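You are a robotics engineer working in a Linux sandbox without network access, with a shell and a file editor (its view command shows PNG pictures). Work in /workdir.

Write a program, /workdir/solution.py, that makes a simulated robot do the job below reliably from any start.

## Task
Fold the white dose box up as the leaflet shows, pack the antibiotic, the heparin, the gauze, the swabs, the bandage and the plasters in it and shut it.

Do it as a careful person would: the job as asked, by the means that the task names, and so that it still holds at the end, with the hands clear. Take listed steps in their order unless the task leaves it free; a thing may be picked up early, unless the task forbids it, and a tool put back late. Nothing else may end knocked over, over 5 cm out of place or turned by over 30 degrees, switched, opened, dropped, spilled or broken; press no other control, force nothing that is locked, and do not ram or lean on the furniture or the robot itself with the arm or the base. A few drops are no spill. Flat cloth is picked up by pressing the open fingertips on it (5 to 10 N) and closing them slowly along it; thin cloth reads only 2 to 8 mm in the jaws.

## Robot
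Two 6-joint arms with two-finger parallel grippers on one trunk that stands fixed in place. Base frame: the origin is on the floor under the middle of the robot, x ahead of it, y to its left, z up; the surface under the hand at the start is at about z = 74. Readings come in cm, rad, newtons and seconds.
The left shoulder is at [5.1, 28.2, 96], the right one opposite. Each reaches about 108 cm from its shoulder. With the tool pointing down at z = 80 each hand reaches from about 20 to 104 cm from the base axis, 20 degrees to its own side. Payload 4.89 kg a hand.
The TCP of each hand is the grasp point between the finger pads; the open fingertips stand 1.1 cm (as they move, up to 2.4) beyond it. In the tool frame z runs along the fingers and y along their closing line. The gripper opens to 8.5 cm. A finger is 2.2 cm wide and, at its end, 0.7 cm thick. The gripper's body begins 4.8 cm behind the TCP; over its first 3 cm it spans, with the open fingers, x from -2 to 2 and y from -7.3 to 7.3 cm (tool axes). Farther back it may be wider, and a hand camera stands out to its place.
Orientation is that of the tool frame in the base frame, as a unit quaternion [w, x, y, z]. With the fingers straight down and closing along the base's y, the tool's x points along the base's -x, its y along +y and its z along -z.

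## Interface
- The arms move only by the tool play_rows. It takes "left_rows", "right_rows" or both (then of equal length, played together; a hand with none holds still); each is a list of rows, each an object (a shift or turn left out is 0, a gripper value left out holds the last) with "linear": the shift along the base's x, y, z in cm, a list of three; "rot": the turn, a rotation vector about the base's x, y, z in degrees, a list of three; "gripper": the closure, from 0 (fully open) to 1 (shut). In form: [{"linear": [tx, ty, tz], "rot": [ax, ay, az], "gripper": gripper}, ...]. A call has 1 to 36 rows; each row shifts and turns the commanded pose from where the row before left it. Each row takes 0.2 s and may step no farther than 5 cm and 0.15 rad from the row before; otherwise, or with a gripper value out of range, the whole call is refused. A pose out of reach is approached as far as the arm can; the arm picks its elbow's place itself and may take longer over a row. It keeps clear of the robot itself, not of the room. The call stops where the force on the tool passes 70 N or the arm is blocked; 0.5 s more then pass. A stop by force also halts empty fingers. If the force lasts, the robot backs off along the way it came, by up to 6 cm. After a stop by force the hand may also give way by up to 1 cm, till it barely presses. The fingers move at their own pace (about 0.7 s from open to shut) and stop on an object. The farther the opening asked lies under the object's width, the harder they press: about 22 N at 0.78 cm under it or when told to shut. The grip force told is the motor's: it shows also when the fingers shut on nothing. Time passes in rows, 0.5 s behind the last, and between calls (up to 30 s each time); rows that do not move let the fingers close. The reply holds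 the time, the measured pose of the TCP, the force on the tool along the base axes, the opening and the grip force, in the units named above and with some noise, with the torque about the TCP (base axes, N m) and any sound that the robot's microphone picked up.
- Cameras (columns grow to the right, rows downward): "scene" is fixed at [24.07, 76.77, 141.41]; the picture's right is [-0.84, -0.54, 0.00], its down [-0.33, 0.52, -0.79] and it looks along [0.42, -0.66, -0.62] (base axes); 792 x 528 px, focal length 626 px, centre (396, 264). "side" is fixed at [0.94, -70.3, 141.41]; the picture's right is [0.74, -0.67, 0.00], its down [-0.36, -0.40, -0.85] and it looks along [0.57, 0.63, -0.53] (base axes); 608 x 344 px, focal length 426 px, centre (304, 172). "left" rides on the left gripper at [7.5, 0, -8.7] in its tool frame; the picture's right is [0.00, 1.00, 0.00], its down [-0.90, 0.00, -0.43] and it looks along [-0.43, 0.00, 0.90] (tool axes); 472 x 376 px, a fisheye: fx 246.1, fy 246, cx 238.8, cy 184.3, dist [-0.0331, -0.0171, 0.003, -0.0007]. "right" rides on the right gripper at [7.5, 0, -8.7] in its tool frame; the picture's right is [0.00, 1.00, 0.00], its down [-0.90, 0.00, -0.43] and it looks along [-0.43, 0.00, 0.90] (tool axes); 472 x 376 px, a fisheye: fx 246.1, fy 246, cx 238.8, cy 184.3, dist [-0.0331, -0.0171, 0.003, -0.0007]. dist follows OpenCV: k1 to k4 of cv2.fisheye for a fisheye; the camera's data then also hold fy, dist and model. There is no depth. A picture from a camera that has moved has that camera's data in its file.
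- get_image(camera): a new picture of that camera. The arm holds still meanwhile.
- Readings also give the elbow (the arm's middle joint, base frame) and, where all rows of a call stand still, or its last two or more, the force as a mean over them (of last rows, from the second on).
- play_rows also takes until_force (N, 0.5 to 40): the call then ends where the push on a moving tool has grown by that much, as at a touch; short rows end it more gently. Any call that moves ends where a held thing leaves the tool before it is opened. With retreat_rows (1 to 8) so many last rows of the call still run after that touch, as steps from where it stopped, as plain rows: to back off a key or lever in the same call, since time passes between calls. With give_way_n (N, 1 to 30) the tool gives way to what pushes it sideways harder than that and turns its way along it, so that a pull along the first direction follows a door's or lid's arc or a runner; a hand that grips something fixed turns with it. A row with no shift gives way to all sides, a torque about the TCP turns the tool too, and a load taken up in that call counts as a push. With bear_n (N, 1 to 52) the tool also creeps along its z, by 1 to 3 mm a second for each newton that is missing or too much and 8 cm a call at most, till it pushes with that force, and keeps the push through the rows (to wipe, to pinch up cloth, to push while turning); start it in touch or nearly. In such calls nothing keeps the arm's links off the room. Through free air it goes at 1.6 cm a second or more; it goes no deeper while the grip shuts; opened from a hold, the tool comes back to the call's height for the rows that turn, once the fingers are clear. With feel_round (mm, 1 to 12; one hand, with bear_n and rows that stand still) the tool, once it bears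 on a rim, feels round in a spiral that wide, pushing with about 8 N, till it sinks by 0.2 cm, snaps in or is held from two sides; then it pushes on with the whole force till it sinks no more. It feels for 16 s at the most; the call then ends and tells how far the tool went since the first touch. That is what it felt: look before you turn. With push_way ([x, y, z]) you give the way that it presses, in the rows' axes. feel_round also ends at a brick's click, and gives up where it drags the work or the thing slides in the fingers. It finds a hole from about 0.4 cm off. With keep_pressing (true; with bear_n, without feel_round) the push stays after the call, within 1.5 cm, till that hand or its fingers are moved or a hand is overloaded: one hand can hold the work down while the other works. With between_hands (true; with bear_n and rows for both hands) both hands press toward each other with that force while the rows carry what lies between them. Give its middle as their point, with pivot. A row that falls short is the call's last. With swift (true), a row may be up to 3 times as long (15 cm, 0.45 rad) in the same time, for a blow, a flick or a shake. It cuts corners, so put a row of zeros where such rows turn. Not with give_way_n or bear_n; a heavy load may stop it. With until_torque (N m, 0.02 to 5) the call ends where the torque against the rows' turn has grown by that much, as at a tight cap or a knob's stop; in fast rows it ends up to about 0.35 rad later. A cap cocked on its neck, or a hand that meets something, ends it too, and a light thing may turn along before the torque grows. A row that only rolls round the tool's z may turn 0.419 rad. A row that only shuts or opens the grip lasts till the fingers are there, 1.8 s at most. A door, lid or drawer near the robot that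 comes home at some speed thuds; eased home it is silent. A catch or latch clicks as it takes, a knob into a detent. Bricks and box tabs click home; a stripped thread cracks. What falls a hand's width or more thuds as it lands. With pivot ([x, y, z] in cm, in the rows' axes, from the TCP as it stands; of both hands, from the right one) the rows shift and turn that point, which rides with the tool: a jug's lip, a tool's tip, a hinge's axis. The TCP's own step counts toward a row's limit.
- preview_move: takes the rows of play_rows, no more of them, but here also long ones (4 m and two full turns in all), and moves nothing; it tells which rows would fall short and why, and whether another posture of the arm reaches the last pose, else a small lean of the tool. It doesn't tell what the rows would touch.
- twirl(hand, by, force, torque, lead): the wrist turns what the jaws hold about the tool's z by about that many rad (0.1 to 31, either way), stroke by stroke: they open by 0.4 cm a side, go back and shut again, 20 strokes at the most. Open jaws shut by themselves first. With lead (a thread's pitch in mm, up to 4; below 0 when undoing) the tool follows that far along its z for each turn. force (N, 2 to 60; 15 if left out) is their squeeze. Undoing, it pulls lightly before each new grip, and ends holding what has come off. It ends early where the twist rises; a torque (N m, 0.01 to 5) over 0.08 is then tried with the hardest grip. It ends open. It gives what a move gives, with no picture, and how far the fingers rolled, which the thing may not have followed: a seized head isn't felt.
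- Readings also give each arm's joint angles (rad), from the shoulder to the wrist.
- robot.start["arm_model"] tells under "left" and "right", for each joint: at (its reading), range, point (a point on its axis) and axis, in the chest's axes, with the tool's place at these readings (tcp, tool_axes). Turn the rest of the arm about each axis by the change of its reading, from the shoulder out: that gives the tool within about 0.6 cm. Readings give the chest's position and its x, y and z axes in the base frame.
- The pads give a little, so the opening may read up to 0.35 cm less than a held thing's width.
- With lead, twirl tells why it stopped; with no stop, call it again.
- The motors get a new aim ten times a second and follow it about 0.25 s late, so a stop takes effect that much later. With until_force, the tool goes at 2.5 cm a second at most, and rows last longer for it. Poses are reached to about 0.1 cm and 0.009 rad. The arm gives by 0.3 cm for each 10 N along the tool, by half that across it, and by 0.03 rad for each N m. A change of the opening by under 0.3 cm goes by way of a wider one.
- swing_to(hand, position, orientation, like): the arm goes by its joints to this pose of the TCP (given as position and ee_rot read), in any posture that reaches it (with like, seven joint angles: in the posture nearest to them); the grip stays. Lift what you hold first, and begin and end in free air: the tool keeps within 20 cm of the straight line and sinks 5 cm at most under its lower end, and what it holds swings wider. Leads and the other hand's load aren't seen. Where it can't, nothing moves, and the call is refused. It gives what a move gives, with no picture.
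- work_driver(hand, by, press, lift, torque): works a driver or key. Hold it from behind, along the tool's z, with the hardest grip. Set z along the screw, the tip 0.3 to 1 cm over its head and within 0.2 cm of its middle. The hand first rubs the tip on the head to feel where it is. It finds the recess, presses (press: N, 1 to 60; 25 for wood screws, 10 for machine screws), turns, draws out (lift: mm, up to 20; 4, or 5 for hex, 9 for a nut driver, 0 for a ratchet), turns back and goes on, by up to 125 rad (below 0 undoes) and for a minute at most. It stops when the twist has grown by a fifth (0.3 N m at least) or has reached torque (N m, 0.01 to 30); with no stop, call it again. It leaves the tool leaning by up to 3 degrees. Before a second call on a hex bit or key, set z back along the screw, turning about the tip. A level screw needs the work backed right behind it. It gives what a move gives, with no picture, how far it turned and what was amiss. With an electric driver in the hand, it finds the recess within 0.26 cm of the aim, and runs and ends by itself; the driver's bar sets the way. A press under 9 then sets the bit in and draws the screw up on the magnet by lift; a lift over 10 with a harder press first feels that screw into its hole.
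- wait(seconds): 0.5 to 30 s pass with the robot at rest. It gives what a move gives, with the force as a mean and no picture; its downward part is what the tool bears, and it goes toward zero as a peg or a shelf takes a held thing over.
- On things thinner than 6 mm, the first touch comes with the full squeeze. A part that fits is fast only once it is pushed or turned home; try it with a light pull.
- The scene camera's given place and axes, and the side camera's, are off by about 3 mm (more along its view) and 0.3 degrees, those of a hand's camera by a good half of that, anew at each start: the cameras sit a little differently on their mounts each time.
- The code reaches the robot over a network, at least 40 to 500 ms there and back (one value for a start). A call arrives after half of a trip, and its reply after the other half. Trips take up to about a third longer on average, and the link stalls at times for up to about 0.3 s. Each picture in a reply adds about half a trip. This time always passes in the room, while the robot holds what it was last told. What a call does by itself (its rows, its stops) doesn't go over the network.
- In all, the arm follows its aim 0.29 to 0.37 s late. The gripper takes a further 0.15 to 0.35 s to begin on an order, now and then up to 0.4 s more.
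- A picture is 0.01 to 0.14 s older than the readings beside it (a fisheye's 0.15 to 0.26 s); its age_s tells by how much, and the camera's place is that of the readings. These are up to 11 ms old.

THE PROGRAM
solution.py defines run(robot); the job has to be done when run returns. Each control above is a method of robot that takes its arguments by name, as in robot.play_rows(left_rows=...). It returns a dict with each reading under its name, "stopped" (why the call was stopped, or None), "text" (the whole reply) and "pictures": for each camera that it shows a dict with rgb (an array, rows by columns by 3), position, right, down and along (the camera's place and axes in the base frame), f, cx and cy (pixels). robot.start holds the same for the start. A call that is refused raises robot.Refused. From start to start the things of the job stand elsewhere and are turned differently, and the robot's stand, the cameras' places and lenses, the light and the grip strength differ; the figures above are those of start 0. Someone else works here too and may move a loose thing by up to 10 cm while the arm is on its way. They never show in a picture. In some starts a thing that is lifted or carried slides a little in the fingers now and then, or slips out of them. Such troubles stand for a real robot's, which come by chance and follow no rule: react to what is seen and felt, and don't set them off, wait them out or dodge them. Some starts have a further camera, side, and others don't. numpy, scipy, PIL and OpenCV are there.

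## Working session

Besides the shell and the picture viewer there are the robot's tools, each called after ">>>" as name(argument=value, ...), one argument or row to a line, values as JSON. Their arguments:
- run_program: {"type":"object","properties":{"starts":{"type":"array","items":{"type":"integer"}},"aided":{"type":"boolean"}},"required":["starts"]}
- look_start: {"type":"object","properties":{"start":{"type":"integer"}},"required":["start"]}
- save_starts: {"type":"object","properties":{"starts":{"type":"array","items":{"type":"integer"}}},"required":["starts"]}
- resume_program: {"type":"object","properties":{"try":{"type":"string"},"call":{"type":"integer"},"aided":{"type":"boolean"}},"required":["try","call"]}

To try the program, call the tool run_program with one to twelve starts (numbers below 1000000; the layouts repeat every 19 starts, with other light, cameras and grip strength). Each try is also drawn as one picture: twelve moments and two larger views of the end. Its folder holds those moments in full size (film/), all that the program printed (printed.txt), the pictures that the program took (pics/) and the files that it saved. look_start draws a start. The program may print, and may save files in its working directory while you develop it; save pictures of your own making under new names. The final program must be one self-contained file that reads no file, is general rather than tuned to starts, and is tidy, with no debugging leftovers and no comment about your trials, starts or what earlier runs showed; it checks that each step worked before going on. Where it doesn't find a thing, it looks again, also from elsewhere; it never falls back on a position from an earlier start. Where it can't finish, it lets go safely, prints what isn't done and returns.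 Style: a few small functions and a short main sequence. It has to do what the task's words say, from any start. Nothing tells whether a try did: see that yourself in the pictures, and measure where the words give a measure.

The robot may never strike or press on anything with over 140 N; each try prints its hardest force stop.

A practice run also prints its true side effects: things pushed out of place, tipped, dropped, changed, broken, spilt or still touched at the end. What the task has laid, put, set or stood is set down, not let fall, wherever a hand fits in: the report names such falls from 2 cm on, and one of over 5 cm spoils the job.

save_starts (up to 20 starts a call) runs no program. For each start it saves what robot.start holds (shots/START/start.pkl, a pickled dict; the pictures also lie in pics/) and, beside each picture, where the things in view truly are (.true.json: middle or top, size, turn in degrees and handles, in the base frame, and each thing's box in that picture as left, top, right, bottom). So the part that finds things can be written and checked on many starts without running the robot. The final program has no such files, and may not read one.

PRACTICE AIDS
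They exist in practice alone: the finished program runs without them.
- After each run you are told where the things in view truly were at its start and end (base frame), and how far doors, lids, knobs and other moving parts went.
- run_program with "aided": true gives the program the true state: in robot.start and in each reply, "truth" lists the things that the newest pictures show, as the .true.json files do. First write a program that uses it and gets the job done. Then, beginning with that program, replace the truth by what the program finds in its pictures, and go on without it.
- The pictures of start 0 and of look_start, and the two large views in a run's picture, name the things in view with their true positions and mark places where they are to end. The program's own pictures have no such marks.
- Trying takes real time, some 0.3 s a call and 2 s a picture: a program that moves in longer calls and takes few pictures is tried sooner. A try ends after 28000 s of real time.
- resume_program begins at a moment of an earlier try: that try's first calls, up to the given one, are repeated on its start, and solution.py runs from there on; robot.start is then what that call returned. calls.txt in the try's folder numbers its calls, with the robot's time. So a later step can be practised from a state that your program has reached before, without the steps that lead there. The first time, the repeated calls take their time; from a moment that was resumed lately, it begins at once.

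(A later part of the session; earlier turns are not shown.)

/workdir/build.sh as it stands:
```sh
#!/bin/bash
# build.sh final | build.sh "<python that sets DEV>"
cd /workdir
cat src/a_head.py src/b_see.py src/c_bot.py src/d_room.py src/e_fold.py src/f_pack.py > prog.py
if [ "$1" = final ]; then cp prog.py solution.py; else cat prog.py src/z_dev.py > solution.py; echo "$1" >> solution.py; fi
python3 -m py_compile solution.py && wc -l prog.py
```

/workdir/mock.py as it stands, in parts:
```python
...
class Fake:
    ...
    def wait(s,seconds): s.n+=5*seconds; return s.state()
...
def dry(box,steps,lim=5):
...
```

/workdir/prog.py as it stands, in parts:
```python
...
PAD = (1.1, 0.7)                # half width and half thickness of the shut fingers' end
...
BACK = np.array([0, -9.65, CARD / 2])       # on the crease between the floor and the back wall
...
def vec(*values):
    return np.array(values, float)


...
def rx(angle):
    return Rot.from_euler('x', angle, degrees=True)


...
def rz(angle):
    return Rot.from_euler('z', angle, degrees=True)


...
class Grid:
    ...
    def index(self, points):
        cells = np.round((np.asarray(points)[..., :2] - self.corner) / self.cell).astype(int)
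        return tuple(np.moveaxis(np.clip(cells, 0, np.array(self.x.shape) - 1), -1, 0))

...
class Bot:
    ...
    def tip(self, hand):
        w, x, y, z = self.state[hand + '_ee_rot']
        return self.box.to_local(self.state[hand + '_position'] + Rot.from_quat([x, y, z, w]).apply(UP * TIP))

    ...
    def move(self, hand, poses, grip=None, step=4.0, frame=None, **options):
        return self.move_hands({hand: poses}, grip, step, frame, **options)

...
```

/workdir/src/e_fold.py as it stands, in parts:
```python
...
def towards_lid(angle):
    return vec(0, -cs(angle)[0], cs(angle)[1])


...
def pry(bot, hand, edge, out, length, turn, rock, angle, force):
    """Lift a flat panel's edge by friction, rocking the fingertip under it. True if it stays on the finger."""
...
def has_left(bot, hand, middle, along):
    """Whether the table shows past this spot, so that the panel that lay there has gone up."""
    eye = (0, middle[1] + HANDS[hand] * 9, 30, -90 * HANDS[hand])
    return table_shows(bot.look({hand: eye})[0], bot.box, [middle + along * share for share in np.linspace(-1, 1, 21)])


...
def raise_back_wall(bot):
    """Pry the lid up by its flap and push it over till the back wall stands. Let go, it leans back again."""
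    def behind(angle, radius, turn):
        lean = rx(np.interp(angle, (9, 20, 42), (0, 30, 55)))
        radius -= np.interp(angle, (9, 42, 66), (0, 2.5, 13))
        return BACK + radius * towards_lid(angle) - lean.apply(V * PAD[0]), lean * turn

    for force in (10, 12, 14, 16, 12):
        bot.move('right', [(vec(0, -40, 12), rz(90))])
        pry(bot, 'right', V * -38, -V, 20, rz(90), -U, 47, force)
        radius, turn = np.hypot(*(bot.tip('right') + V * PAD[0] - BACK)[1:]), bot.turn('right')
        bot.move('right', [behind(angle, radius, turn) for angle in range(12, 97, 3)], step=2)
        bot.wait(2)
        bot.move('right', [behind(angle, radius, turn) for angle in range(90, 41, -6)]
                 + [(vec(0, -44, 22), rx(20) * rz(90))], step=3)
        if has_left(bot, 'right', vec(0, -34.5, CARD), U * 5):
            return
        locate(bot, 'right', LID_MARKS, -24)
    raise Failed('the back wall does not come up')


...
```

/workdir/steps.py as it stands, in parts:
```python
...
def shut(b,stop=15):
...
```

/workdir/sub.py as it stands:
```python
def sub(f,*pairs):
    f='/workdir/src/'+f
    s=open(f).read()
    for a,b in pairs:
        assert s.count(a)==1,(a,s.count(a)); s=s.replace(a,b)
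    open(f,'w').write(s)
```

View /workdir/runs/048_start4/film.png

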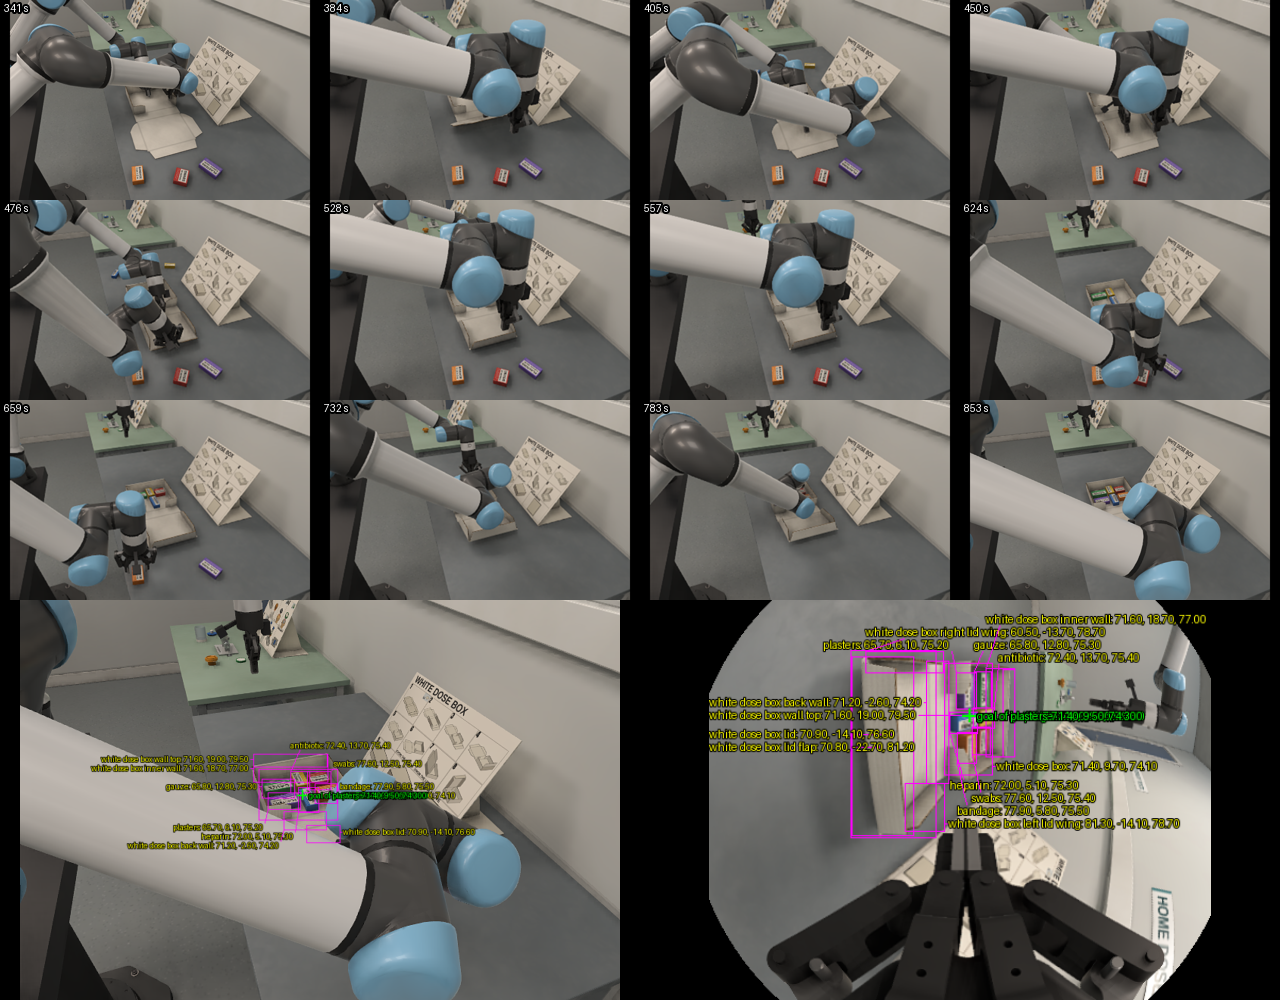

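```bash
cd /workdir
python3 - <<'E'
from sub import sub
s=open('src/e_fold.py').read()
def between(a,b): 
    i=s.index(a); return s[i:s.index(b,i)]
sub('e_fold.py',(between('    def behind(angle, radius, turn)',"        if has_left(bot, 'right', vec(0, -34.5"),'''    def behind(angle, deeper, lean):
        return BACK + (radius - deeper) * towards_lid(angle) - rx(lean).apply(V * PAD[0]), rx(lean) * turn

    keys = [(8.5, 0.15, 20), (8.5, 0.5, 36), (8.7, 1.5, 48), (9.5, 3.5, 52), (16, 3, 54), (23, 2.5, 56), (32, 2.2, 58),
            (42, 7, 60), (55, 11, 58), (67, 11, 57), (80, 11, 56), (93, 11, 55)]
    for force in (10, 12, 14, 16, 12):
        bot.move('right', [(vec(0, -40, 12), rz(90))])
        pry(bot, 'right', V * -38, -V, 20, rz(90), -U, 47, force)
        radius, turn = np.hypot(*(bot.tip('right') + V * PAD[0] - BACK)[1:]), bot.turn('right')
        for key in keys:
            bot.move('right', [behind(*key)], step=1.5)
        bot.wait(2)
        bot.move('right', [behind(*key) for key in keys[:6:-1]] + [behind(36, -8, 50), (vec(0, -44, 20), rz(90))], step=3)
'''))
E
./build.sh "DEV={'first':6,'last':7}"; cat > m3.py <<'E'
import mock
from mock import *
for box in ((71,7,-2),(62,-1,2),(66,13,3),(55,5,0)):
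    dry(box,[fold_back_ears,raise_back_wall])
E
python3 m3.py 2>&1 | cut -c1-170 | grep -v "pry:7"| head -60
```

```text
1135 prog.py
(71, 7, -2) time 78.4 calls 34
(62, -1, 2) time 78.60000000000001 calls 34
(66, 13, 3) time 78.4 calls 34
(55, 5, 0) time 78.4 calls 34
```

>>> resume_program(
  try="046_start4",
  call=157,
  aided=true,
)

```text
start 4: the program ran to its end; ended at 384 s after 21 calls; force stops 0; side effects: dose box is still touched; picture: runs/049_start4/film.png
truly, at the start (base frame, cm): white dose box middle [70.7, 14.8, 74.1], turned 171.0 degrees; antibiotic middle [94.3, 38.4, 75.1], turned 157.0 degrees; white dose box inside top [70.7, 14.6, 74.3], turned 171.0 degrees; heparin middle [57.8, 39.6, 75.0], turned 60.0 degrees; gauze middle [79.2, 48.3, 75.0], turned -103.0 degrees; swabs middle [66.9, -32.9, 75.1], turned -126.0 degrees; bandage middle [52.5, -35.7, 75.2], turned -101.0 degrees; plasters middle [78.6, -41.7, 74.9], turned 116.0 degrees; white dose box right front ear middle [59.1, 29.1, 74.1], turned to -0.0 degrees (shut 90.0, open 0.0); white dose box front wall middle [72.8, 26.9, 74.1], turned to -0.0 degrees (shut 90.0, open 0.0); white dose box wall top middle [73.2, 29.9, 74.1], turned to -0.0 degrees (shut 90.0, open 0.0); white dose box inner wall middle [73.7, 32.8, 74.1], turned to -0.0 degrees (shut 90.0, open 0.0); white dose box right lid wing middle [54.1, -7.3, 74.1], turned to 0.0 degrees (shut 90.0, open 0.0); white dose box right side middle [57.1, 17.0, 74.1], turned to 0.0 degrees (shut 90.0, open 0.0); white dose box lid flap middle [65.0, -20.2, 74.1], turned to 0.0 degrees (shut 90.0, open 0.0); white dose box lid middle [66.8, -9.0, 74.1], turned to 0.0 degrees (shut 90.0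, open 0.0)
truly, at the end (base frame, cm): white dose box middle [70.7, 7.1, 74.1], turned 180.0 degrees; antibiotic middle [94.3, 38.4, 75.1], turned 157.0 degrees; white dose box inside top [70.7, 7.0, 74.3], turned 180.0 degrees; heparin middle [57.8, 39.6, 75.0], turned 60.0 degrees; gauze middle [79.2, 48.3, 75.0], turned -103.0 degrees; swabs middle [66.9, -41.6, 75.1], turned -126.0 degrees; bandage middle [52.5, -35.7, 75.2], turned -101.0 degrees; plasters middle [78.6, -41.7, 74.9], turned 116.0 degrees; white dose box inner wall middle [70.8, 16.1, 77.0], turned to 102.5 degrees (shut 90.0, open 0.0); white dose box front wall middle [70.8, 16.8, 76.8], turned to 89.6 degrees (shut 90.0, open 0.0); white dose box wall top middle [70.8, 16.5, 79.5], turned to 76.6 degrees (shut 90.0, open 0.0); white dose box lid flap middle [70.4, -24.3, 87.9], turned to 11.5 degrees (shut 90.0, open 0.0); white dose box right side middle [59.6, 7.2, 76.8], turned to 90.0 degrees (shut 90.0, open 0.0); white dose box left side middle [81.8, 7.0, 76.8], turned to 91.1 degrees (shut 90.0, open 0.0); white dose box right back ear middle [62.4, -2.1, 76.8], turned to 89.5 degrees (shut 90.0, open 0.0); white dose box left back ear middle [78.8, -2.3, 76.7], turned to 89.3 degrees (shut 90.0, open 0.0)
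truly, parts that move: white dose box right front ear turns from 90 (shut) to 0 (open) degrees: -0 at the start, -0 to -0 on the way, -0 at the end; white dose box front wall turns from 90 (shut) to 0 (open) degrees: -0 at the start, -0 to 89.6 on the way, 89.6 at the end; white dose box wall top turns from 90 (shut) to 0 (open) degrees: -0 at the start, -0 to 76.6 on the way, 76.6 at the end; white dose box inner wall turns from 90 (shut) to 0 (open) degrees: -0 at the start, -0 to 102.5 on the way, 102.5 at the end; white dose box right lid wing turns from 90 (shut) to 0 (open) degrees: 0 at the start, 0 to 0 on the way, 0 at the end; white dose box right side turns from 90 (shut) to 0 (open) degrees: 0 at the start, 0 to 90 on the way, 90 at the end; white dose box lid flap turns from 90 (shut) to 0 (open) degrees: 0 at the start, 0 to 29.8 on the way, 11.5 at the end; white dose box lid turns from 90 (shut) to 0 (open) degrees: 0 at the start, -0.1 to 13.2 on the way, 9.2 at the end
The box is folded, packed and shut.
```

```bash
cd /workdir && cut -c1-190 runs/049_start4/log.txt | sed -E 's/ (iw|fw|wt|rfe|lfe|ls|rs|rbe|lbe)[0-9]+//g' | head -40
```

```text
== fold the back wall up #0 
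#1 345.8 raise_back_wall:971 r(0.05 -40.05 11.98) F(-0.8 -0.7 0.1) o1.92 | err(0.00 0.00 0.1) 
#2 347.5 pry:758 r(-0.74 -39.86 0.40) F(-0.6 0.6 -0.5) o0.00 | err(0.00 0.00 0.2) 
#3 349.4 pry:759.bear5 r(-0.67 -39.83 0.01) F(-1.7 0.1 7.2) o0.00 | err(0.00 0.00 0.2) 
#4 352.0 pry:763.bear10 r(-0.63 -39.05 0.01) F(0.1 -4.2 6.0) o0.00 | err(0.00 0.00 0.1) 
#5 356.5 pry:765 r(-0.74 -38.53 4.17) F(-0.1 -8.7 1.1) o0.00 | err(0.00 0.00 0.1) 
#6 357.9 raise_back_wall:975 r(-0.11 -38.37 3.89) F(-1.0 -4.0 0.3) o0.00 | err(-0.10 -0.00 -0.3) 
#7 359.2 raise_back_wall:975 r(-0.07 -37.80 3.52) F(0.3 -0.4 0.3) o0.00 | err(-0.10 -0.00 -0.3) 
#8 360.4 raise_back_wall:975 r(0.06 -36.63 3.39) F(-0.6 0.8 -1.0) o0.00 | err(-0.10 -0.00 -0.3) lid6 
#9 361.7 raise_back_wall:975 r(0.03 -35.09 3.44) F(0.7 -15.2 2.4) o0.00 | err(-0.10 -0.00 -0.3) lf30 lid10 
#10 362.9 raise_back_wall:975 r(0.00 -34.54 6.17) F(0.7 -5.7 1.5) o0.00 | err(-0.10 -0.10 -0.3) lf21 lid11 
#11 364.4 raise_back_wall:975 r(-0.08 -33.81 9.19) F(0.0 -0.2 -0.6) o0.00 | err(-0.10 -0.10 -0.2) lf14 lid11 
#12 365.9 raise_back_wall:975 r(0.03 -32.17 12.86) F(1.0 0.0 -1.1) o0.00 | err(-0.10 -0.10 -0.2) lf13 lid13 
#13 367.7 raise_back_wall:975 r(0.04 -25.81 13.26) F(0.2 -2.0 0.0) o0.00 | err(-0.20 -0.10 -0.2) lf12 lid13 
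#14 369.4 raise_back_wall:975 r(-0.03 -20.06 13.28) F(0.4 -1.8 0.4) o0.00 | err(-0.20 -0.00 -0.1) lid12 lf12 
#15 371.0 raise_back_wall:975 r(-0.06 -16.92 14.96) F(-1.1 -0.7 0.5) o0.00 | err(-0.20 -0.00 -0.1) lid11 lf12 
#16 372.6 raise_back_wall:975 r(0.04 -13.23 16.00) F(-0.6 -0.6 -0.5) o0.00 | err(-0.20 -0.00 -0.1) lid11 lf12 
#17 374.1 raise_back_wall:975 r(0.03 -9.45 16.25) F(-0.7 -0.3 -0.8) o0.00 | err(-0.20 -0.00 -0.1) lid10 lf12 
#18 376.7 raise_back_wall:976.wait l(0.06 2.10 0.87) F(-4.7 1.9 44.1) o0.00 r(0.04 -9.45 16.28) F(0.5 -1.3 -0.9) o0.00 | err(-0.20 -0.00 -0.2) lid9 lf12 
#19 382.0 raise_back_wall:977 r(0.01 -43.87 20.02) F(0.3 0.6 0.1) o0.00 | err(-0.20 -0.00 -0.2) lf12 
#20 383.7 raise_back_wall:978.look r(-0.05 -36.02 18.96) F(-0.0 0.8 -0.3) o0.00 | err(-0.20 -0.00 -0.3) lf12 
   shows #21 raise_back_wall:978 True level 0.51 warm 0.957 lf12
END {'antibiotic': ([94.3, 38.4, 75.1], 0), 'heparin': ([57.8, 39.6, 75.0], 0), 'gauze': ([79.2, 48.3, 75.0], 0), 'swabs': ([66.9, -41.6, 75.1], 0), 'bandage': ([52.5, -35.7, 75.2], 0), 'pla
```

```bash
cd /workdir && python3 - <<'E'
from sub import sub
s=open('src/e_fold.py').read()
def between(a,b): 
    i=s.index(a); return s[i:s.index(b,i)]
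sub('e_fold.py',(between('    keys = [(8.5','    for force in (10, 12'),'''    keys = [(8.5, 0.15, 20), (8.5, 0.5, 36), (8.7, 1.6, 48), (16, 1.6, 54), (23, 1.4, 58), (32, 1.4, 60), (42, 1.6, 60),
            (54, 8, 58), (66, 11, 57), (80, 11, 56), (93, 11, 55)]
'''))
E
./build.sh "DEV={'first':6,'last':8}"
```

```text
1135 prog.py
```

>>> resume_program(
  try="046_start4",
  call=157,
  aided=true,
)

```text
start 4: the program ran to its end; ended at 508 s after 68 calls; force stops 0; side effects: none; picture: runs/050_start4/film.png
truly, at the start (base frame, cm): white dose box middle [70.7, 14.8, 74.1], turned 171.0 degrees; antibiotic middle [94.3, 38.4, 75.1], turned 157.0 degrees; white dose box inside top [70.7, 14.6, 74.3], turned 171.0 degrees; heparin middle [57.8, 39.6, 75.0], turned 60.0 degrees; gauze middle [79.2, 48.3, 75.0], turned -103.0 degrees; swabs middle [66.9, -32.9, 75.1], turned -126.0 degrees; bandage middle [52.5, -35.7, 75.2], turned -101.0 degrees; plasters middle [78.6, -41.7, 74.9], turned 116.0 degrees; white dose box right front ear middle [59.1, 29.1, 74.1], turned to -0.0 degrees (shut 90.0, open 0.0); white dose box front wall middle [72.8, 26.9, 74.1], turned to -0.0 degrees (shut 90.0, open 0.0); white dose box wall top middle [73.2, 29.9, 74.1], turned to -0.0 degrees (shut 90.0, open 0.0); white dose box inner wall middle [73.7, 32.8, 74.1], turned to -0.0 degrees (shut 90.0, open 0.0); white dose box right lid wing middle [54.1, -7.3, 74.1], turned to 0.0 degrees (shut 90.0, open 0.0); white dose box right side middle [57.1, 17.0, 74.1], turned to 0.0 degrees (shut 90.0, open 0.0); white dose box lid flap middle [65.0, -20.2, 74.1], turned to 0.0 degrees (shut 90.0, open 0.0); white dose box lid middle [66.8, -9.0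, 74.1], turned to 0.0 degrees (shut 90.0, open 0.0)
truly, at the end (base frame, cm): white dose box middle [70.9, 7.1, 74.1], turned 180.0 degrees; antibiotic middle [94.3, 38.4, 75.1], turned 157.0 degrees; white dose box inside top [70.9, 6.9, 74.3], turned 180.0 degrees; heparin middle [57.8, 39.6, 75.0], turned 60.0 degrees; gauze middle [79.2, 48.3, 75.0], turned -103.0 degrees; swabs middle [66.9, -41.6, 75.1], turned -126.0 degrees; bandage middle [52.5, -35.7, 75.2], turned -101.0 degrees; plasters middle [78.6, -41.7, 74.9], turned 116.0 degrees; white dose box back wall middle [70.8, -5.0, 75.2], turned to 23.2 degrees (shut 90.0, open 0.0); white dose box left back ear middle [79.0, -2.3, 76.8], turned to 88.6 degrees (shut 90.0, open 0.0); white dose box right back ear middle [62.6, -2.2, 76.8], turned to 88.8 degrees (shut 90.0, open 0.0); white dose box left side middle [82.0, 7.0, 76.8], turned to 90.9 degrees (shut 90.0, open 0.0); white dose box lid middle [70.7, -15.9, 79.7], turned to -1.0 degrees (shut 90.0, open 0.0); white dose box right side middle [59.7, 7.2, 76.8], turned to 89.8 degrees (shut 90.0, open 0.0); white dose box left lid wing middle [81.1, -15.5, 81.7], turned to 99.5 degrees (shut 90.0, open 0.0); white dose box wall top middle [70.9, 16.5, 79.5], turned to 76.4 degrees (shut 90.0, open 0.0)
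truly, parts that move: white dose box right front ear turns from 90 (shut) to 0 (open) degrees: -0 at the start, -0 to -0 on the way, -0 at the end; white dose box front wall turns from 90 (shut) to 0 (open) degrees: -0 at the start, -0 to 89.6 on the way, 89.6 at the end; white dose box wall top turns from 90 (shut) to 0 (open) degrees: -0 at the start, -0 to 76.6 on the way, 76.4 at the end; white dose box inner wall turns from 90 (shut) to 0 (open) degrees: -0 at the start, -0 to 102.5 on the way, 102.5 at the end; white dose box right lid wing turns from 90 (shut) to 0 (open) degrees: 0 at the start, 0 to 169.5 on the way, 97.8 at the end; white dose box right side turns from 90 (shut) to 0 (open) degrees: 0 at the start, 0 to 90 on the way, 89.8 at the end; white dose box lid flap turns from 90 (shut) to 0 (open) degrees: 0 at the start, 0 to 140.3 on the way, 80.1 at the end; white dose box lid turns from 90 (shut) to 0 (open) degrees: 0 at the start, -1.4 to 13.8 on the way, -1 at the end
The box is folded, packed and shut.
```

```bash
cd /workdir && cut -c1-190 runs/050_start4/log.txt | sed -E 's/ (iw|fw|wt|rfe|lfe|ls|rs|rbe|lbe)[0-9]+//g' | grep -vE "pry:|crease:" | head -60
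```

```text
== fold the back wall up #0 
#1 345.8 raise_back_wall:971 r(0.05 -40.05 11.98) F(-0.8 -0.7 0.1) o1.92 | err(0.00 0.00 0.1) 
#6 357.9 raise_back_wall:975 r(-0.11 -38.37 3.89) F(-1.0 -4.0 0.3) o0.00 | err(-0.10 -0.00 -0.3) 
#7 359.2 raise_back_wall:975 r(-0.07 -37.80 3.52) F(0.3 -0.4 0.3) o0.00 | err(-0.10 -0.00 -0.3) 
#8 360.4 raise_back_wall:975 r(0.05 -36.54 3.38) F(-0.9 0.6 -0.9) o0.00 | err(-0.10 -0.00 -0.3) lf1 lid6 
#9 361.9 raise_back_wall:975 r(0.01 -35.73 6.51) F(0.1 0.3 -0.4) o0.00 | err(-0.10 -0.00 -0.3) lf1 lid9 
#10 364.3 raise_back_wall:975 r(0.01 -34.83 9.56) F(-0.1 -0.6 -1.2) o0.00 | err(-0.10 -0.00 -0.3) lf2 lid12 
#11 365.9 raise_back_wall:975 r(0.01 -32.82 13.30) F(0.7 -0.2 -1.0) o0.00 | err(-0.10 -0.00 -0.3) lf2 lid14 
#12 367.7 raise_back_wall:975 r(0.02 -29.87 16.92) F(-0.2 -0.9 -1.0) o0.00 | err(-0.20 -0.00 -0.3) lf2 lid14 
#13 370.7 raise_back_wall:975 r(-0.07 -22.00 15.51) F(1.0 -1.4 -0.4) o0.00 | err(-0.20 -0.00 -0.4) lf1 lid13 
#14 372.4 raise_back_wall:975 r(-0.03 -17.17 14.85) F(0.0 -1.6 0.6) o0.00 | err(-0.20 -0.00 -0.3) lid11 lf1 
#15 373.9 raise_back_wall:975 r(0.04 -13.26 16.12) F(-0.7 -0.8 -1.0) o0.00 | err(-0.20 -0.00 -0.4) lid10 lf1 
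#16 375.4 raise_back_wall:975 r(0.06 -9.33 16.22) F(-0.8 -1.3 -0.7) o0.00 | err(-0.20 -0.00 -0.3) lid10 lf1 
#17 378.0 raise_back_wall:976.wait l(0.04 2.08 0.85) F(-4.0 1.4 44.2) o0.00 r(0.05 -9.31 16.25) F(0.7 -1.0 0.5) o0.00 | err(-0.20 -0.00 -0.3) lid9 lf1 
#18 383.1 raise_back_wall:977 r(-0.11 -44.01 19.97) F(-1.2 0.3 -0.1) o0.00 | err(-0.20 -0.00 -0.4) lf1 
#19 384.9 raise_back_wall:978.look r(0.01 -36.05 18.82) F(-0.2 -0.2 0.2) o0.00 | err(-0.20 -0.00 -0.4) lf1 
   shows #20 raise_back_wall:978 True level 0.47 warm 0.948 lf1
== fold the wings and the flap in #20 
#21 388.5 pin_lid:987 r(0.04 -47.98 22.07) F(-0.3 -0.4 -0.4) o0.00 | err(-0.20 -0.00 -0.3) bw31 
#22 390.1 pin:736.rise l(-0.37 1.93 10.04) F(0.4 0.6 0.9) o0.00 | err(-0.20 -0.00 -0.3) bw31 
#23 391.4 pin:736.rise l(-0.39 1.99 12.02) F(-0.3 0.3 -0.3) o0.00 | err(-0.20 -0.00 -0.4) lf1 
#24 395.9 pin:737 l(0.17 -24.51 8.09) F(0.4 -0.3 0.2) o0.00 | err(-0.20 -0.00 -0.4) lid-1 lf1 bw28 
#25 399.6 pin:738 l(-0.02 -25.95 1.07) F(0.7 -0.8 -0.2) o0.00 | err(-0.21 0.90 -0.4) lid-1 lf1 bw27 
#26 402.1 pin:739.hold_down50 l(0.00 -25.96 0.40) F(-14.5 5.6 49.9) o0.00 | err(-0.21 0.80 -0.4) lf1 bw22 
#27 405.2 locate:439.look r(2.59 -35.21 14.97) F(0.2 0.1 0.0) o0.00 | err(-0.21 0.80 -0.4) lf1 bw22 
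   fit #28 locate:440 (70.8 7.3 -0.4) q0.79 err(0.07 1.01 -0.1) lf1 bw22
#38 433.6 locate:439.look r(2.54 -35.06 14.96) F(0.0 -0.2 -0.2) o0.00 | err(0.07 1.01 -0.1) llw100 lf1 bw22 
   fit #39 locate:440 (70.9 7.3 -0.6) q0.78 err(0.19 1.01 -0.2) llw100 lf1 bw22
#49 461.9 pin_lid:987 r(0.10 -48.00 21.97) F(-0.4 0.4 0.6) o0.00 | err(0.09 1.01 -0.2) rlw98 llw100 lf1 bw22 
#50 463.6 pin:736.rise l(-0.55 -26.13 9.20) F(0.5 0.3 0.7) o0.00 | err(0.10 0.21 -0.2) lid-1 lf1 rlw98 llw100 bw24 
#51 464.8 pin:736.rise l(-0.50 -26.16 12.00) F(-0.0 0.2 -0.5) o0.00 | err(0.10 0.21 -0.2) lid-1 lf1 rlw98 llw100 bw24 
#52 467.5 pin:737 l(-0.03 -18.24 5.08) F(-0.0 0.4 0.0) o0.00 | err(0.10 0.21 -0.2) lid-1 bw24 llw100 rlw98 lf1 
#53 470.0 pin:738 l(-0.02 -18.95 1.07) F(-0.1 -0.6 0.6) o0.00 | err(0.09 0.81 -0.2) bw24 lid-1 llw100 rlw98 lf1 
#54 472.5 pin:739.hold_down50 l(-0.02 -18.94 0.38) F(-14.0 3.8 49.6) o0.00 | err(0.09 1.21 -0.2) bw24 llw100 rlw98 lf1 
#55 474.5 locate:439.look r(2.58 -35.02 14.94) F(0.4 -0.2 0.1) o0.00 | err(0.09 1.21 -0.2) bw24 llw100 rlw98 lf1 
   fit #56 locate:440 (71.1 7.3 -0.6) q1.00 err(0.25 1.18 -0.3) bw24 llw100 rlw98 lf1
#66 502.6 crease_lid:996 l(-0.03 -9.65 7.97) F(0.4 -0.3 0.3) o0.00 | err(0.15 0.18 -0.2) bw23 lf80 llw100 
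#67 504.8 park:431.rise r(-0.06 -37.71 22.07) F(0.3 0.0 -0.5) o0.00 | err(0.15 0.18 -0.2) bw23 lf80 llw100 
#68 508.1 park:432 r(-4.06 -47.96 24.03) F(-0.0 0.2 0.6) o0.00 | err(0.15 0.18 -0.2) bw23 llw100 
END {'antibiotic': ([94.3, 38.4, 75.1], 0), 'heparin': ([57.8, 39.6, 75.0], 0), 'gauze': ([79.2, 48.3, 75.0], 0), 'swabs': ([66.9, -41.6, 75.1], 0), 'bandage': ([52.5, -35.7, 75.2], 0), 'pla
```

```bash
cd /workdir && ls && cat build.sh && wc -l src/*.py && cat src/a_head.py src/b_see.py
```

```text
L.sh
S.sh
__pycache__
build.sh
dev.py
exp.py
k2.py
k3.py
k4.py
k5.py
k6.py
kin.py
last.sh
lib.py
m2.py
m3.py
maps.py
mock.py
mont.py
pics
prog.py
runs
shots
solution.py
src
src_046
start0
steps.py
sub.py
t1.py
t10.py
t2.py
t3.py
t4.py
t5.py
t6.py
t7.py
t8.py
t9.py
v
vw.py
#!/bin/bash
# build.sh final | build.sh "<python that sets DEV>"
cd /workdir
cat src/a_head.py src/b_see.py src/c_bot.py src/d_room.py src/e_fold.py src/f_pack.py > prog.py
if [ "$1" = final ]; then cp prog.py solution.py; else cat prog.py src/z_dev.py > solution.py; echo "$1" >> solution.py; fi
python3 -m py_compile solution.py && wc -l prog.py
  117 src/a_head.py
  191 src/b_see.py
  140 src/c_bot.py
  263 src/d_room.py
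  288 src/e_fold.py
  136 src/f_pack.py
   90 src/z_dev.py
 1225 total
"""Fold the white dose box, pack the six packs in it and shut it.

Lengths are in cm, angles in degrees. The box frame has its origin under the middle of the
box's floor; U points along the front wall, away from the robot, V to the front wall.
"""
import cv2
import numpy as np
from scipy.spatial.transform import Rotation as Rot

TABLE = 74.0
CARD = 0.3
TIP = 2.4                       # from the TCP to the end of the shut fingers
PAD = (1.1, 0.7)                # half width and half thickness of the shut fingers' end
JAWS = 8.5
GIVE = 0.02                     # how far an arm yields to each newton
EYE = (7.5, 11.1)               # the hand camera: beside the fingers, above their end
HANDS = {'left': 1, 'right': -1}
U, V, UP = np.eye(3)
BACK = np.array([0, -9.65, CARD / 2])       # on the crease between the floor and the back wall
DOWN = Rot.from_quat([0, 1, 0, 0])

# Half of the flat blank's outline (u > 0), panel by panel, from the front to the lid's flap.
FRONT_EDGE = [(0, 20.85), (4.3, 20.85), (4.6, 21.15), (7.7, 21.15), (8.0, 20.85), (10.6, 20.85), (10.9, 15.65)]
SIDE_EDGE = [(11.6, 15.3), (15.3, 15.3), (16.4, 13.4), (16.5, 0), (16.4, -13.4), (15.3, -15.3), (11.6, -15.3)]
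WING_EDGE = [(10.75, -15.65), (11.95, -16.0), (13.15, -17.2), (15.3, -20.4), (15.3, -31.0), (10.75, -32.7)]
FLAP_EDGE = [(10.3, -33.25), (9.1, -38.0), (0, -38.0)]
RIM_EDGE = [(0, 9.8), (11.0, 9.8), (11.0, -9.0)]
# Half of the room that the blank and the fingers need on the table.
WORK_EDGE = [(0, 26), (4, 26), (12.5, 22.5), (21, 16), (21, -16), (19.5, -30), (11, -39.5), (4, -42), (0, -42)]

# Where the left camera looks from (x, y, turn): first, and when that has not shown everything.
SURVEYS = [[(52, 20, 0), (68, 42, 0)], [(42, 36, 20), (76, 52, 10)], [(66, 20, 20), (56, 58, -15)], [(50, 50, 40), (76, 34, 35)]]

# name: hue range, size, place in the box (u, v, direction of the long side)
PACKS = {
    'antibiotic': ((39, 70), (7.0, 3.6, 2.2), (1.0, 4.0, 90)),
    'heparin': ((195, 232), (8.0, 3.2, 2.0), (1.0, -4.2, 90)),
    'gauze': ((105, 158), (8.0, 4.2, 2.0), (-5.6, 3.3, 0)),
    'swabs': ((-20, 12), (5.4, 4.8, 2.2), (6.6, 3.3, 0)),
    'bandage': ((14, 38), (6.0, 4.0, 2.4), (6.6, -3.7, 0)),
    'plasters': ((240, 285), (7.5, 4.5, 1.8), (-5.6, -3.7, 0)),
}


class Failed(Exception):
    """A step that did not work and that the program cannot mend."""


# ---------------------------------------------------------------- geometry

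def vec(*values):
    return np.array(values, float)


def cs(angle):
    return np.cos(np.radians(angle)), np.sin(np.radians(angle))


def rx(angle):
    return Rot.from_euler('x', angle, degrees=True)


def ry(angle):
    return Rot.from_euler('y', angle, degrees=True)


def rz(angle):
    return Rot.from_euler('z', angle, degrees=True)


def wrap(angle, period=180):
    return (angle + period / 2) % period - period / 2


class Frame:
    """A place and a turn on the table."""

    def __init__(self, x=0.0, y=0.0, yaw=0.0):
        self.x, self.y, self.yaw = float(x), float(y), float(yaw)
        self.origin, self.turn = vec(x, y, TABLE), rz(yaw)

    def to_base(self, points):
        return np.asarray(points, float) @ self.turn.as_matrix().T + self.origin

    def to_local(self, points):
        return (np.asarray(points, float) - self.origin) @ self.turn.as_matrix()

    def moved(self, u, v, turn=0.0):
        return Frame(*self.to_base((u, v, 0))[:2], self.yaw + turn)


def mirrored(half):
    return np.array([(u, v, 0) for u, v in half] + [(-u, v, 0) for u, v in half[::-1]])


def edge_marks(*chains, z=CARD):
    """Points along half outlines and their mirror images, with their outward normals."""
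    marks = []
    for chain in chains:
        for a, b in zip(chain, chain[1:]):
            a, b = vec(*a, z), vec(*b, z)
            length = np.linalg.norm(b - a)
            normal = np.cross(UP, b - a) / length
            for share in (np.arange(int(length / 0.8)) + 0.5) / max(1, int(length / 0.8)):
                marks += [((a + (b - a) * share) * flip, normal * flip) for flip in ((1, 1, 1), (-1, 1, 1))]
    return np.array(marks)


BLANK = mirrored(FRONT_EDGE + SIDE_EDGE + WING_EDGE + FLAP_EDGE)
WORK = mirrored(WORK_EDGE)
FLAT_MARKS = edge_marks(FRONT_EDGE, SIDE_EDGE, WING_EDGE, FLAP_EDGE)
END_MARKS = edge_marks(FRONT_EDGE, WING_EDGE[:4])
LID_MARKS = edge_marks(WING_EDGE, FLAP_EDGE)
FLAP_MARKS = edge_marks(FLAP_EDGE)
RIM_MARKS = edge_marks(RIM_EDGE, z=5.55)


# ---------------------------------------------------------------- seeing

class View:
    """One picture of a hand camera, with the colour cast and the mount's error taken out."""

    def __init__(self, hand, picture, gains=None, mount=np.zeros(6)):
        self.hand, self.cam = hand, picture
        axes = np.array([picture[axis] for axis in ('right', 'down', 'along')], float)
        self.eye = np.asarray(picture['position'], float) + mount[:3] @ axes
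        self.axes = Rot.from_rotvec(mount[3:] @ axes).apply(axes)
        rgb = np.asarray(picture['rgb'], np.float32)
        level = rgb.mean(axis=2)
        lit = level > 0.6 * np.percentile(level, 70)
        self.gains = np.median(level[lit, None] / (rgb[lit] + 1), axis=0) if gains is None else gains
        self.rgb = (rgb * self.gains).astype(np.float32)

    def colours(self, points):
        """The colours seen at a grid of points; black outside the picture."""
        cam = self.cam
        x, y, z = np.moveaxis((points - self.eye) @ self.axes.T, -1, 0)
        r = np.hypot(x, y) + 1e-9
        angle = np.arctan2(r, z)
        if cam.get('model') == 'fisheye':
            spread = angle * np.polyval([*cam['dist'][::-1], 1], angle ** 2)
        else:
            spread = np.tan(np.minimum(angle, 1.5))
        spread = np.where(angle < 0.98, spread, 50) / r
        col, row = cam['cx'] + cam['f'] * spread * x, cam['cy'] + cam.get('fy', cam['f']) * spread * y
        return cv2.remap(self.rgb, col.astype(np.float32), row.astype(np.float32), cv2.INTER_LINEAR)

    def levels(self, points):
        return self.colours(points).mean(axis=-1)


class Grid:
    """Square cells over a part of the table; rows run along x and columns along y."""

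    def __init__(self, x0, x1, y0, y1, cell):
        self.cell, self.corner = cell, vec(x0, y0)
        self.x, self.y = np.meshgrid(np.arange(x0, x1, cell), np.arange(y0, y1, cell), indexing='ij')

    @classmethod
    def around(cls, place, radius, cell):
        return cls(place.x - radius, place.x + radius, place.y - radius, place.y + radius, cell)

    def points(self, height):
        return np.stack([self.x, self.y, np.full_like(self.x, TABLE + height)], axis=-1)

    def index(self, points):
        cells = np.round((np.asarray(points)[..., :2] - self.corner) / self.cell).astype(int)
        return tuple(np.moveaxis(np.clip(cells, 0, np.array(self.x.shape) - 1), -1, 0))

    def fill(self, polygon):
        mask = np.zeros(self.x.shape, np.uint8)
        cells = (np.asarray(polygon)[:, :2] - self.corner)[:, ::-1] / self.cell
        cv2.fillPoly(mask, [np.round(cells * 16).astype(np.int32)], 1, shift=4)
        return mask > 0

    def distance(self, mask):
        return cv2.distanceTransform((~mask).astype(np.uint8), cv2.DIST_L2, 5) * self.cell


ROOM = Grid(25, 120, -80, 80, 0.5)


def whiteness(view, grid, height=CARD):
    """A map: 1 where card is seen, -1 where the darker table is, 0 where the robot hides it."""
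    level = view.levels(grid.points(height))
    if not level.any():
        return level
    shown = level > 0.4 * np.percentile(level[level > 0], 90)
    split = cv2.threshold(np.clip(level[shown], 0, 255).astype(np.uint8), 0, 1, cv2.THRESH_OTSU)[0]
    return np.where(shown, np.where(level > split, 1, -1), 0).astype(np.float32)


def table_shows(view, frame, points):
    """Whether the view passes these points and meets no card, which is brighter or, in shade, warmer."""
    grid = Grid.around(frame, 30, 0.5)
    colours, white = view.colours(grid.points(CARD)), whiteness(view, grid)
    card, table = (np.median(colours[white == kind], axis=0) for kind in (1, -1))
    seen = np.median(view.colours(frame.to_base([points]))[0], axis=0)
    return seen[1] < 0.88 * card[1] and seen[0] * table[2] < 1.07 * seen[2] * table[0]


def search_frame(views, marks, near, radius):
    """The rough frame, near another, in which the marks have card on their inside and table on their outside."""
    white = np.clip(sum(whiteness(view, ROOM, marks[0, 0, 2]) for view in views), -1, 1)
    white = cv2.copyMakeBorder(white, 90, 89, 90, 89, cv2.BORDER_CONSTANT, value=0)
    window, best = Grid(-45, 45, -45, 45, ROOM.cell), (-np.inf, None)
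    within = (np.hypot(ROOM.x - near.x, ROOM.y - near.y) < radius).astype(np.uint8)
    for yaw in near.yaw + np.arange(-50, 51, 2):
        template = np.zeros(window.x.shape, np.float32)
        for out in (-2, -1.25, -0.5, 0.5, 1.25, 2):
            points = Frame(0, 0, yaw).to_base(marks[:, 0] + out * marks[:, 1])
            np.add.at(template, window.index(points), -np.sign(out))
        _, score, _, (col, row) = cv2.minMaxLoc(cv2.matchTemplate(white, template, cv2.TM_CCORR), within)
        if score > best[0]:
            best = (score, Frame(ROOM.x[row, col], ROOM.y[row, col], yaw))
    return best[1]


def edge_offsets(view, frame, marks, reach):
    """How far outside each mark the picture steps from card to table; NaN where it does not."""
    steps = np.arange(-reach - 0.4, reach + 0.41, 0.05)
    points = marks[:, None, 0] + steps[None, :, None] * marks[:, None, 1]
    level = cv2.GaussianBlur(view.levels(frame.to_base(points)), (7, 1), 1.2) + 1
    rows, at = np.arange(len(marks)), (level[:, 6:-10] / level[:, 10:-6]).argmax(axis=1)
    near, far = (level[rows, at + beyond] / level[rows, at] for beyond in (11, 16))
    return np.where((far > 0.36) & (np.minimum(near, far) < 0.86), steps[at + 8], np.nan)


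def robust_solve(slope, offset, prior, reach):
    """Least squares that gives up, little by little, on the offsets that do not agree."""
    seen, step = np.isfinite(offset), np.zeros(slope.shape[1])
    slope, offset = slope[seen], offset[seen]
    for width in np.geomspace(reach, 0.12, 8):
        weighted = slope.T * (1 + ((offset - slope @ step) / width) ** 2) ** -2
        step = np.linalg.solve(weighted @ slope + np.diag(prior), weighted @ offset)
    return step


def frame_slope(marks):
    return np.c_[marks[:, 1, :2], np.cross(marks[:, 0], marks[:, 1])[:, 2]]


def fit_frame(views, frame, marks):
    """Move the frame till the marks lie on the pictures' edges. Returns it and the share that do."""
    slope = np.tile(frame_slope(marks), (len(views), 1))
    for reach in (2, 2, 1, 0.6, 0.5):
        offset = np.concatenate([edge_offsets(view, frame, marks, reach) for view in views])
        step = robust_solve(slope, offset, (0.2, 0.2, 40), reach)
        frame = frame.moved(step[0], step[1], np.degrees(step[2]))
    agree = np.abs(offset - slope @ step) < 0.25
    return frame, agree.reshape(len(views), -1).any(axis=0).mean()


def fit_mounts(views, frame):
    """The shift and turn of each camera on its mount, from views of the flat blank from several sides."""
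    points, normals = frame.to_base(FLAT_MARKS[:, 0]), frame.turn.apply(FLAT_MARKS[:, 1])
    slopes = []
    for view in views:
        ray = points - view.eye
        shift = normals - UP * ((normals * ray).sum(axis=1) / ray[:, 2])[:, None]
        own = -np.c_[shift @ view.axes.T, np.cross(ray, shift) @ view.axes.T]
        slopes.append(np.hstack([frame_slope(FLAT_MARKS), np.ones((len(ray), 1))]
                                + [own * (hand == view.hand) for hand in HANDS]))
    offset = np.concatenate([edge_offsets(view, frame, FLAT_MARKS, 0.7) for view in views])
    step = robust_solve(np.vstack(slopes), offset, [0.2, 0.2, 40, 1] + ([3] * 3 + [1e4] * 3) * 2, 0.7)
    return dict(zip(HANDS, step[4:].reshape(2, 6)))


def pack_patches(view, grid, name):
    """The cells of each patch in the pack's colour, without and with the label and glare that break it up."""
    (low, high), size, _ = PACKS[name]
    hue, saturation, value = np.moveaxis(cv2.cvtColor(view.colours(grid.points(size[2])), cv2.COLOR_RGB2HSV), 2, 0)
    coloured = ((hue - low) % 360 < high - low) & (saturation > 0.3) & (value > 45)
    coloured = cv2.medianBlur(coloured.astype(np.uint8), 3) > 0
    around = cv2.medianBlur(np.clip(value, 0, 255).astype(np.uint8), int(7 / grid.cell) * 2 + 1)
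    pale = (value > 1.22 * around) & (saturation < 0.32) & (around > 45)
    for mask, gap in ((coloured, 1.5), (coloured | pale, 0.3)):
        _, patches = cv2.connectedComponents((grid.distance(mask) < gap).astype(np.uint8))
        for patch in (mask & (patches == index) for index in np.unique(patches[coloured])):
            if 3 < patch.sum() * grid.cell ** 2 < 75 and coloured[patch].mean() > 0.1:
                yield np.c_[grid.x[patch], grid.y[patch]].astype(np.float32)


def pack_in(views, grid, name, slack):
    """The frame (U along the long side) of the patch nearest to the pack's size, if within the slack."""
    *size, height = PACKS[name][1]
    best = (slack, None)
    for view in views:
        for points in pack_patches(view, grid, name):
            centre, sides, yaw = cv2.minAreaRect(points)
            flank = vec(*(view.eye[:2] - centre), 0) * height / (view.eye[2] - TABLE)
            sides = sides - np.abs(rz(-yaw).apply(flank)[:2])
            misfit = np.abs(np.sort(sides)[::-1] - size).max() + np.linalg.norm(flank) / 3
            if misfit < best[0]:
                best = (misfit, Frame(*(centre - flank[:2] / 2), wrap(yaw + 90 * (sides[0] < sides[1]))))
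    return best[1]


def bare_table(views):
    """The cells of the room that some picture shows as neither white nor coloured nor hidden."""
    bare = np.zeros(ROOM.x.shape, bool)
    for view in views:
        saturation = cv2.cvtColor(view.colours(ROOM.points(0)), cv2.COLOR_RGB2HSV)[..., 1]
        plain = (whiteness(view, ROOM, 0) < 0) & (saturation < 0.25)
        bare |= cv2.morphologyEx(plain.astype(np.uint8), cv2.MORPH_OPEN, np.ones((5, 5))) > 0
    return bare
```

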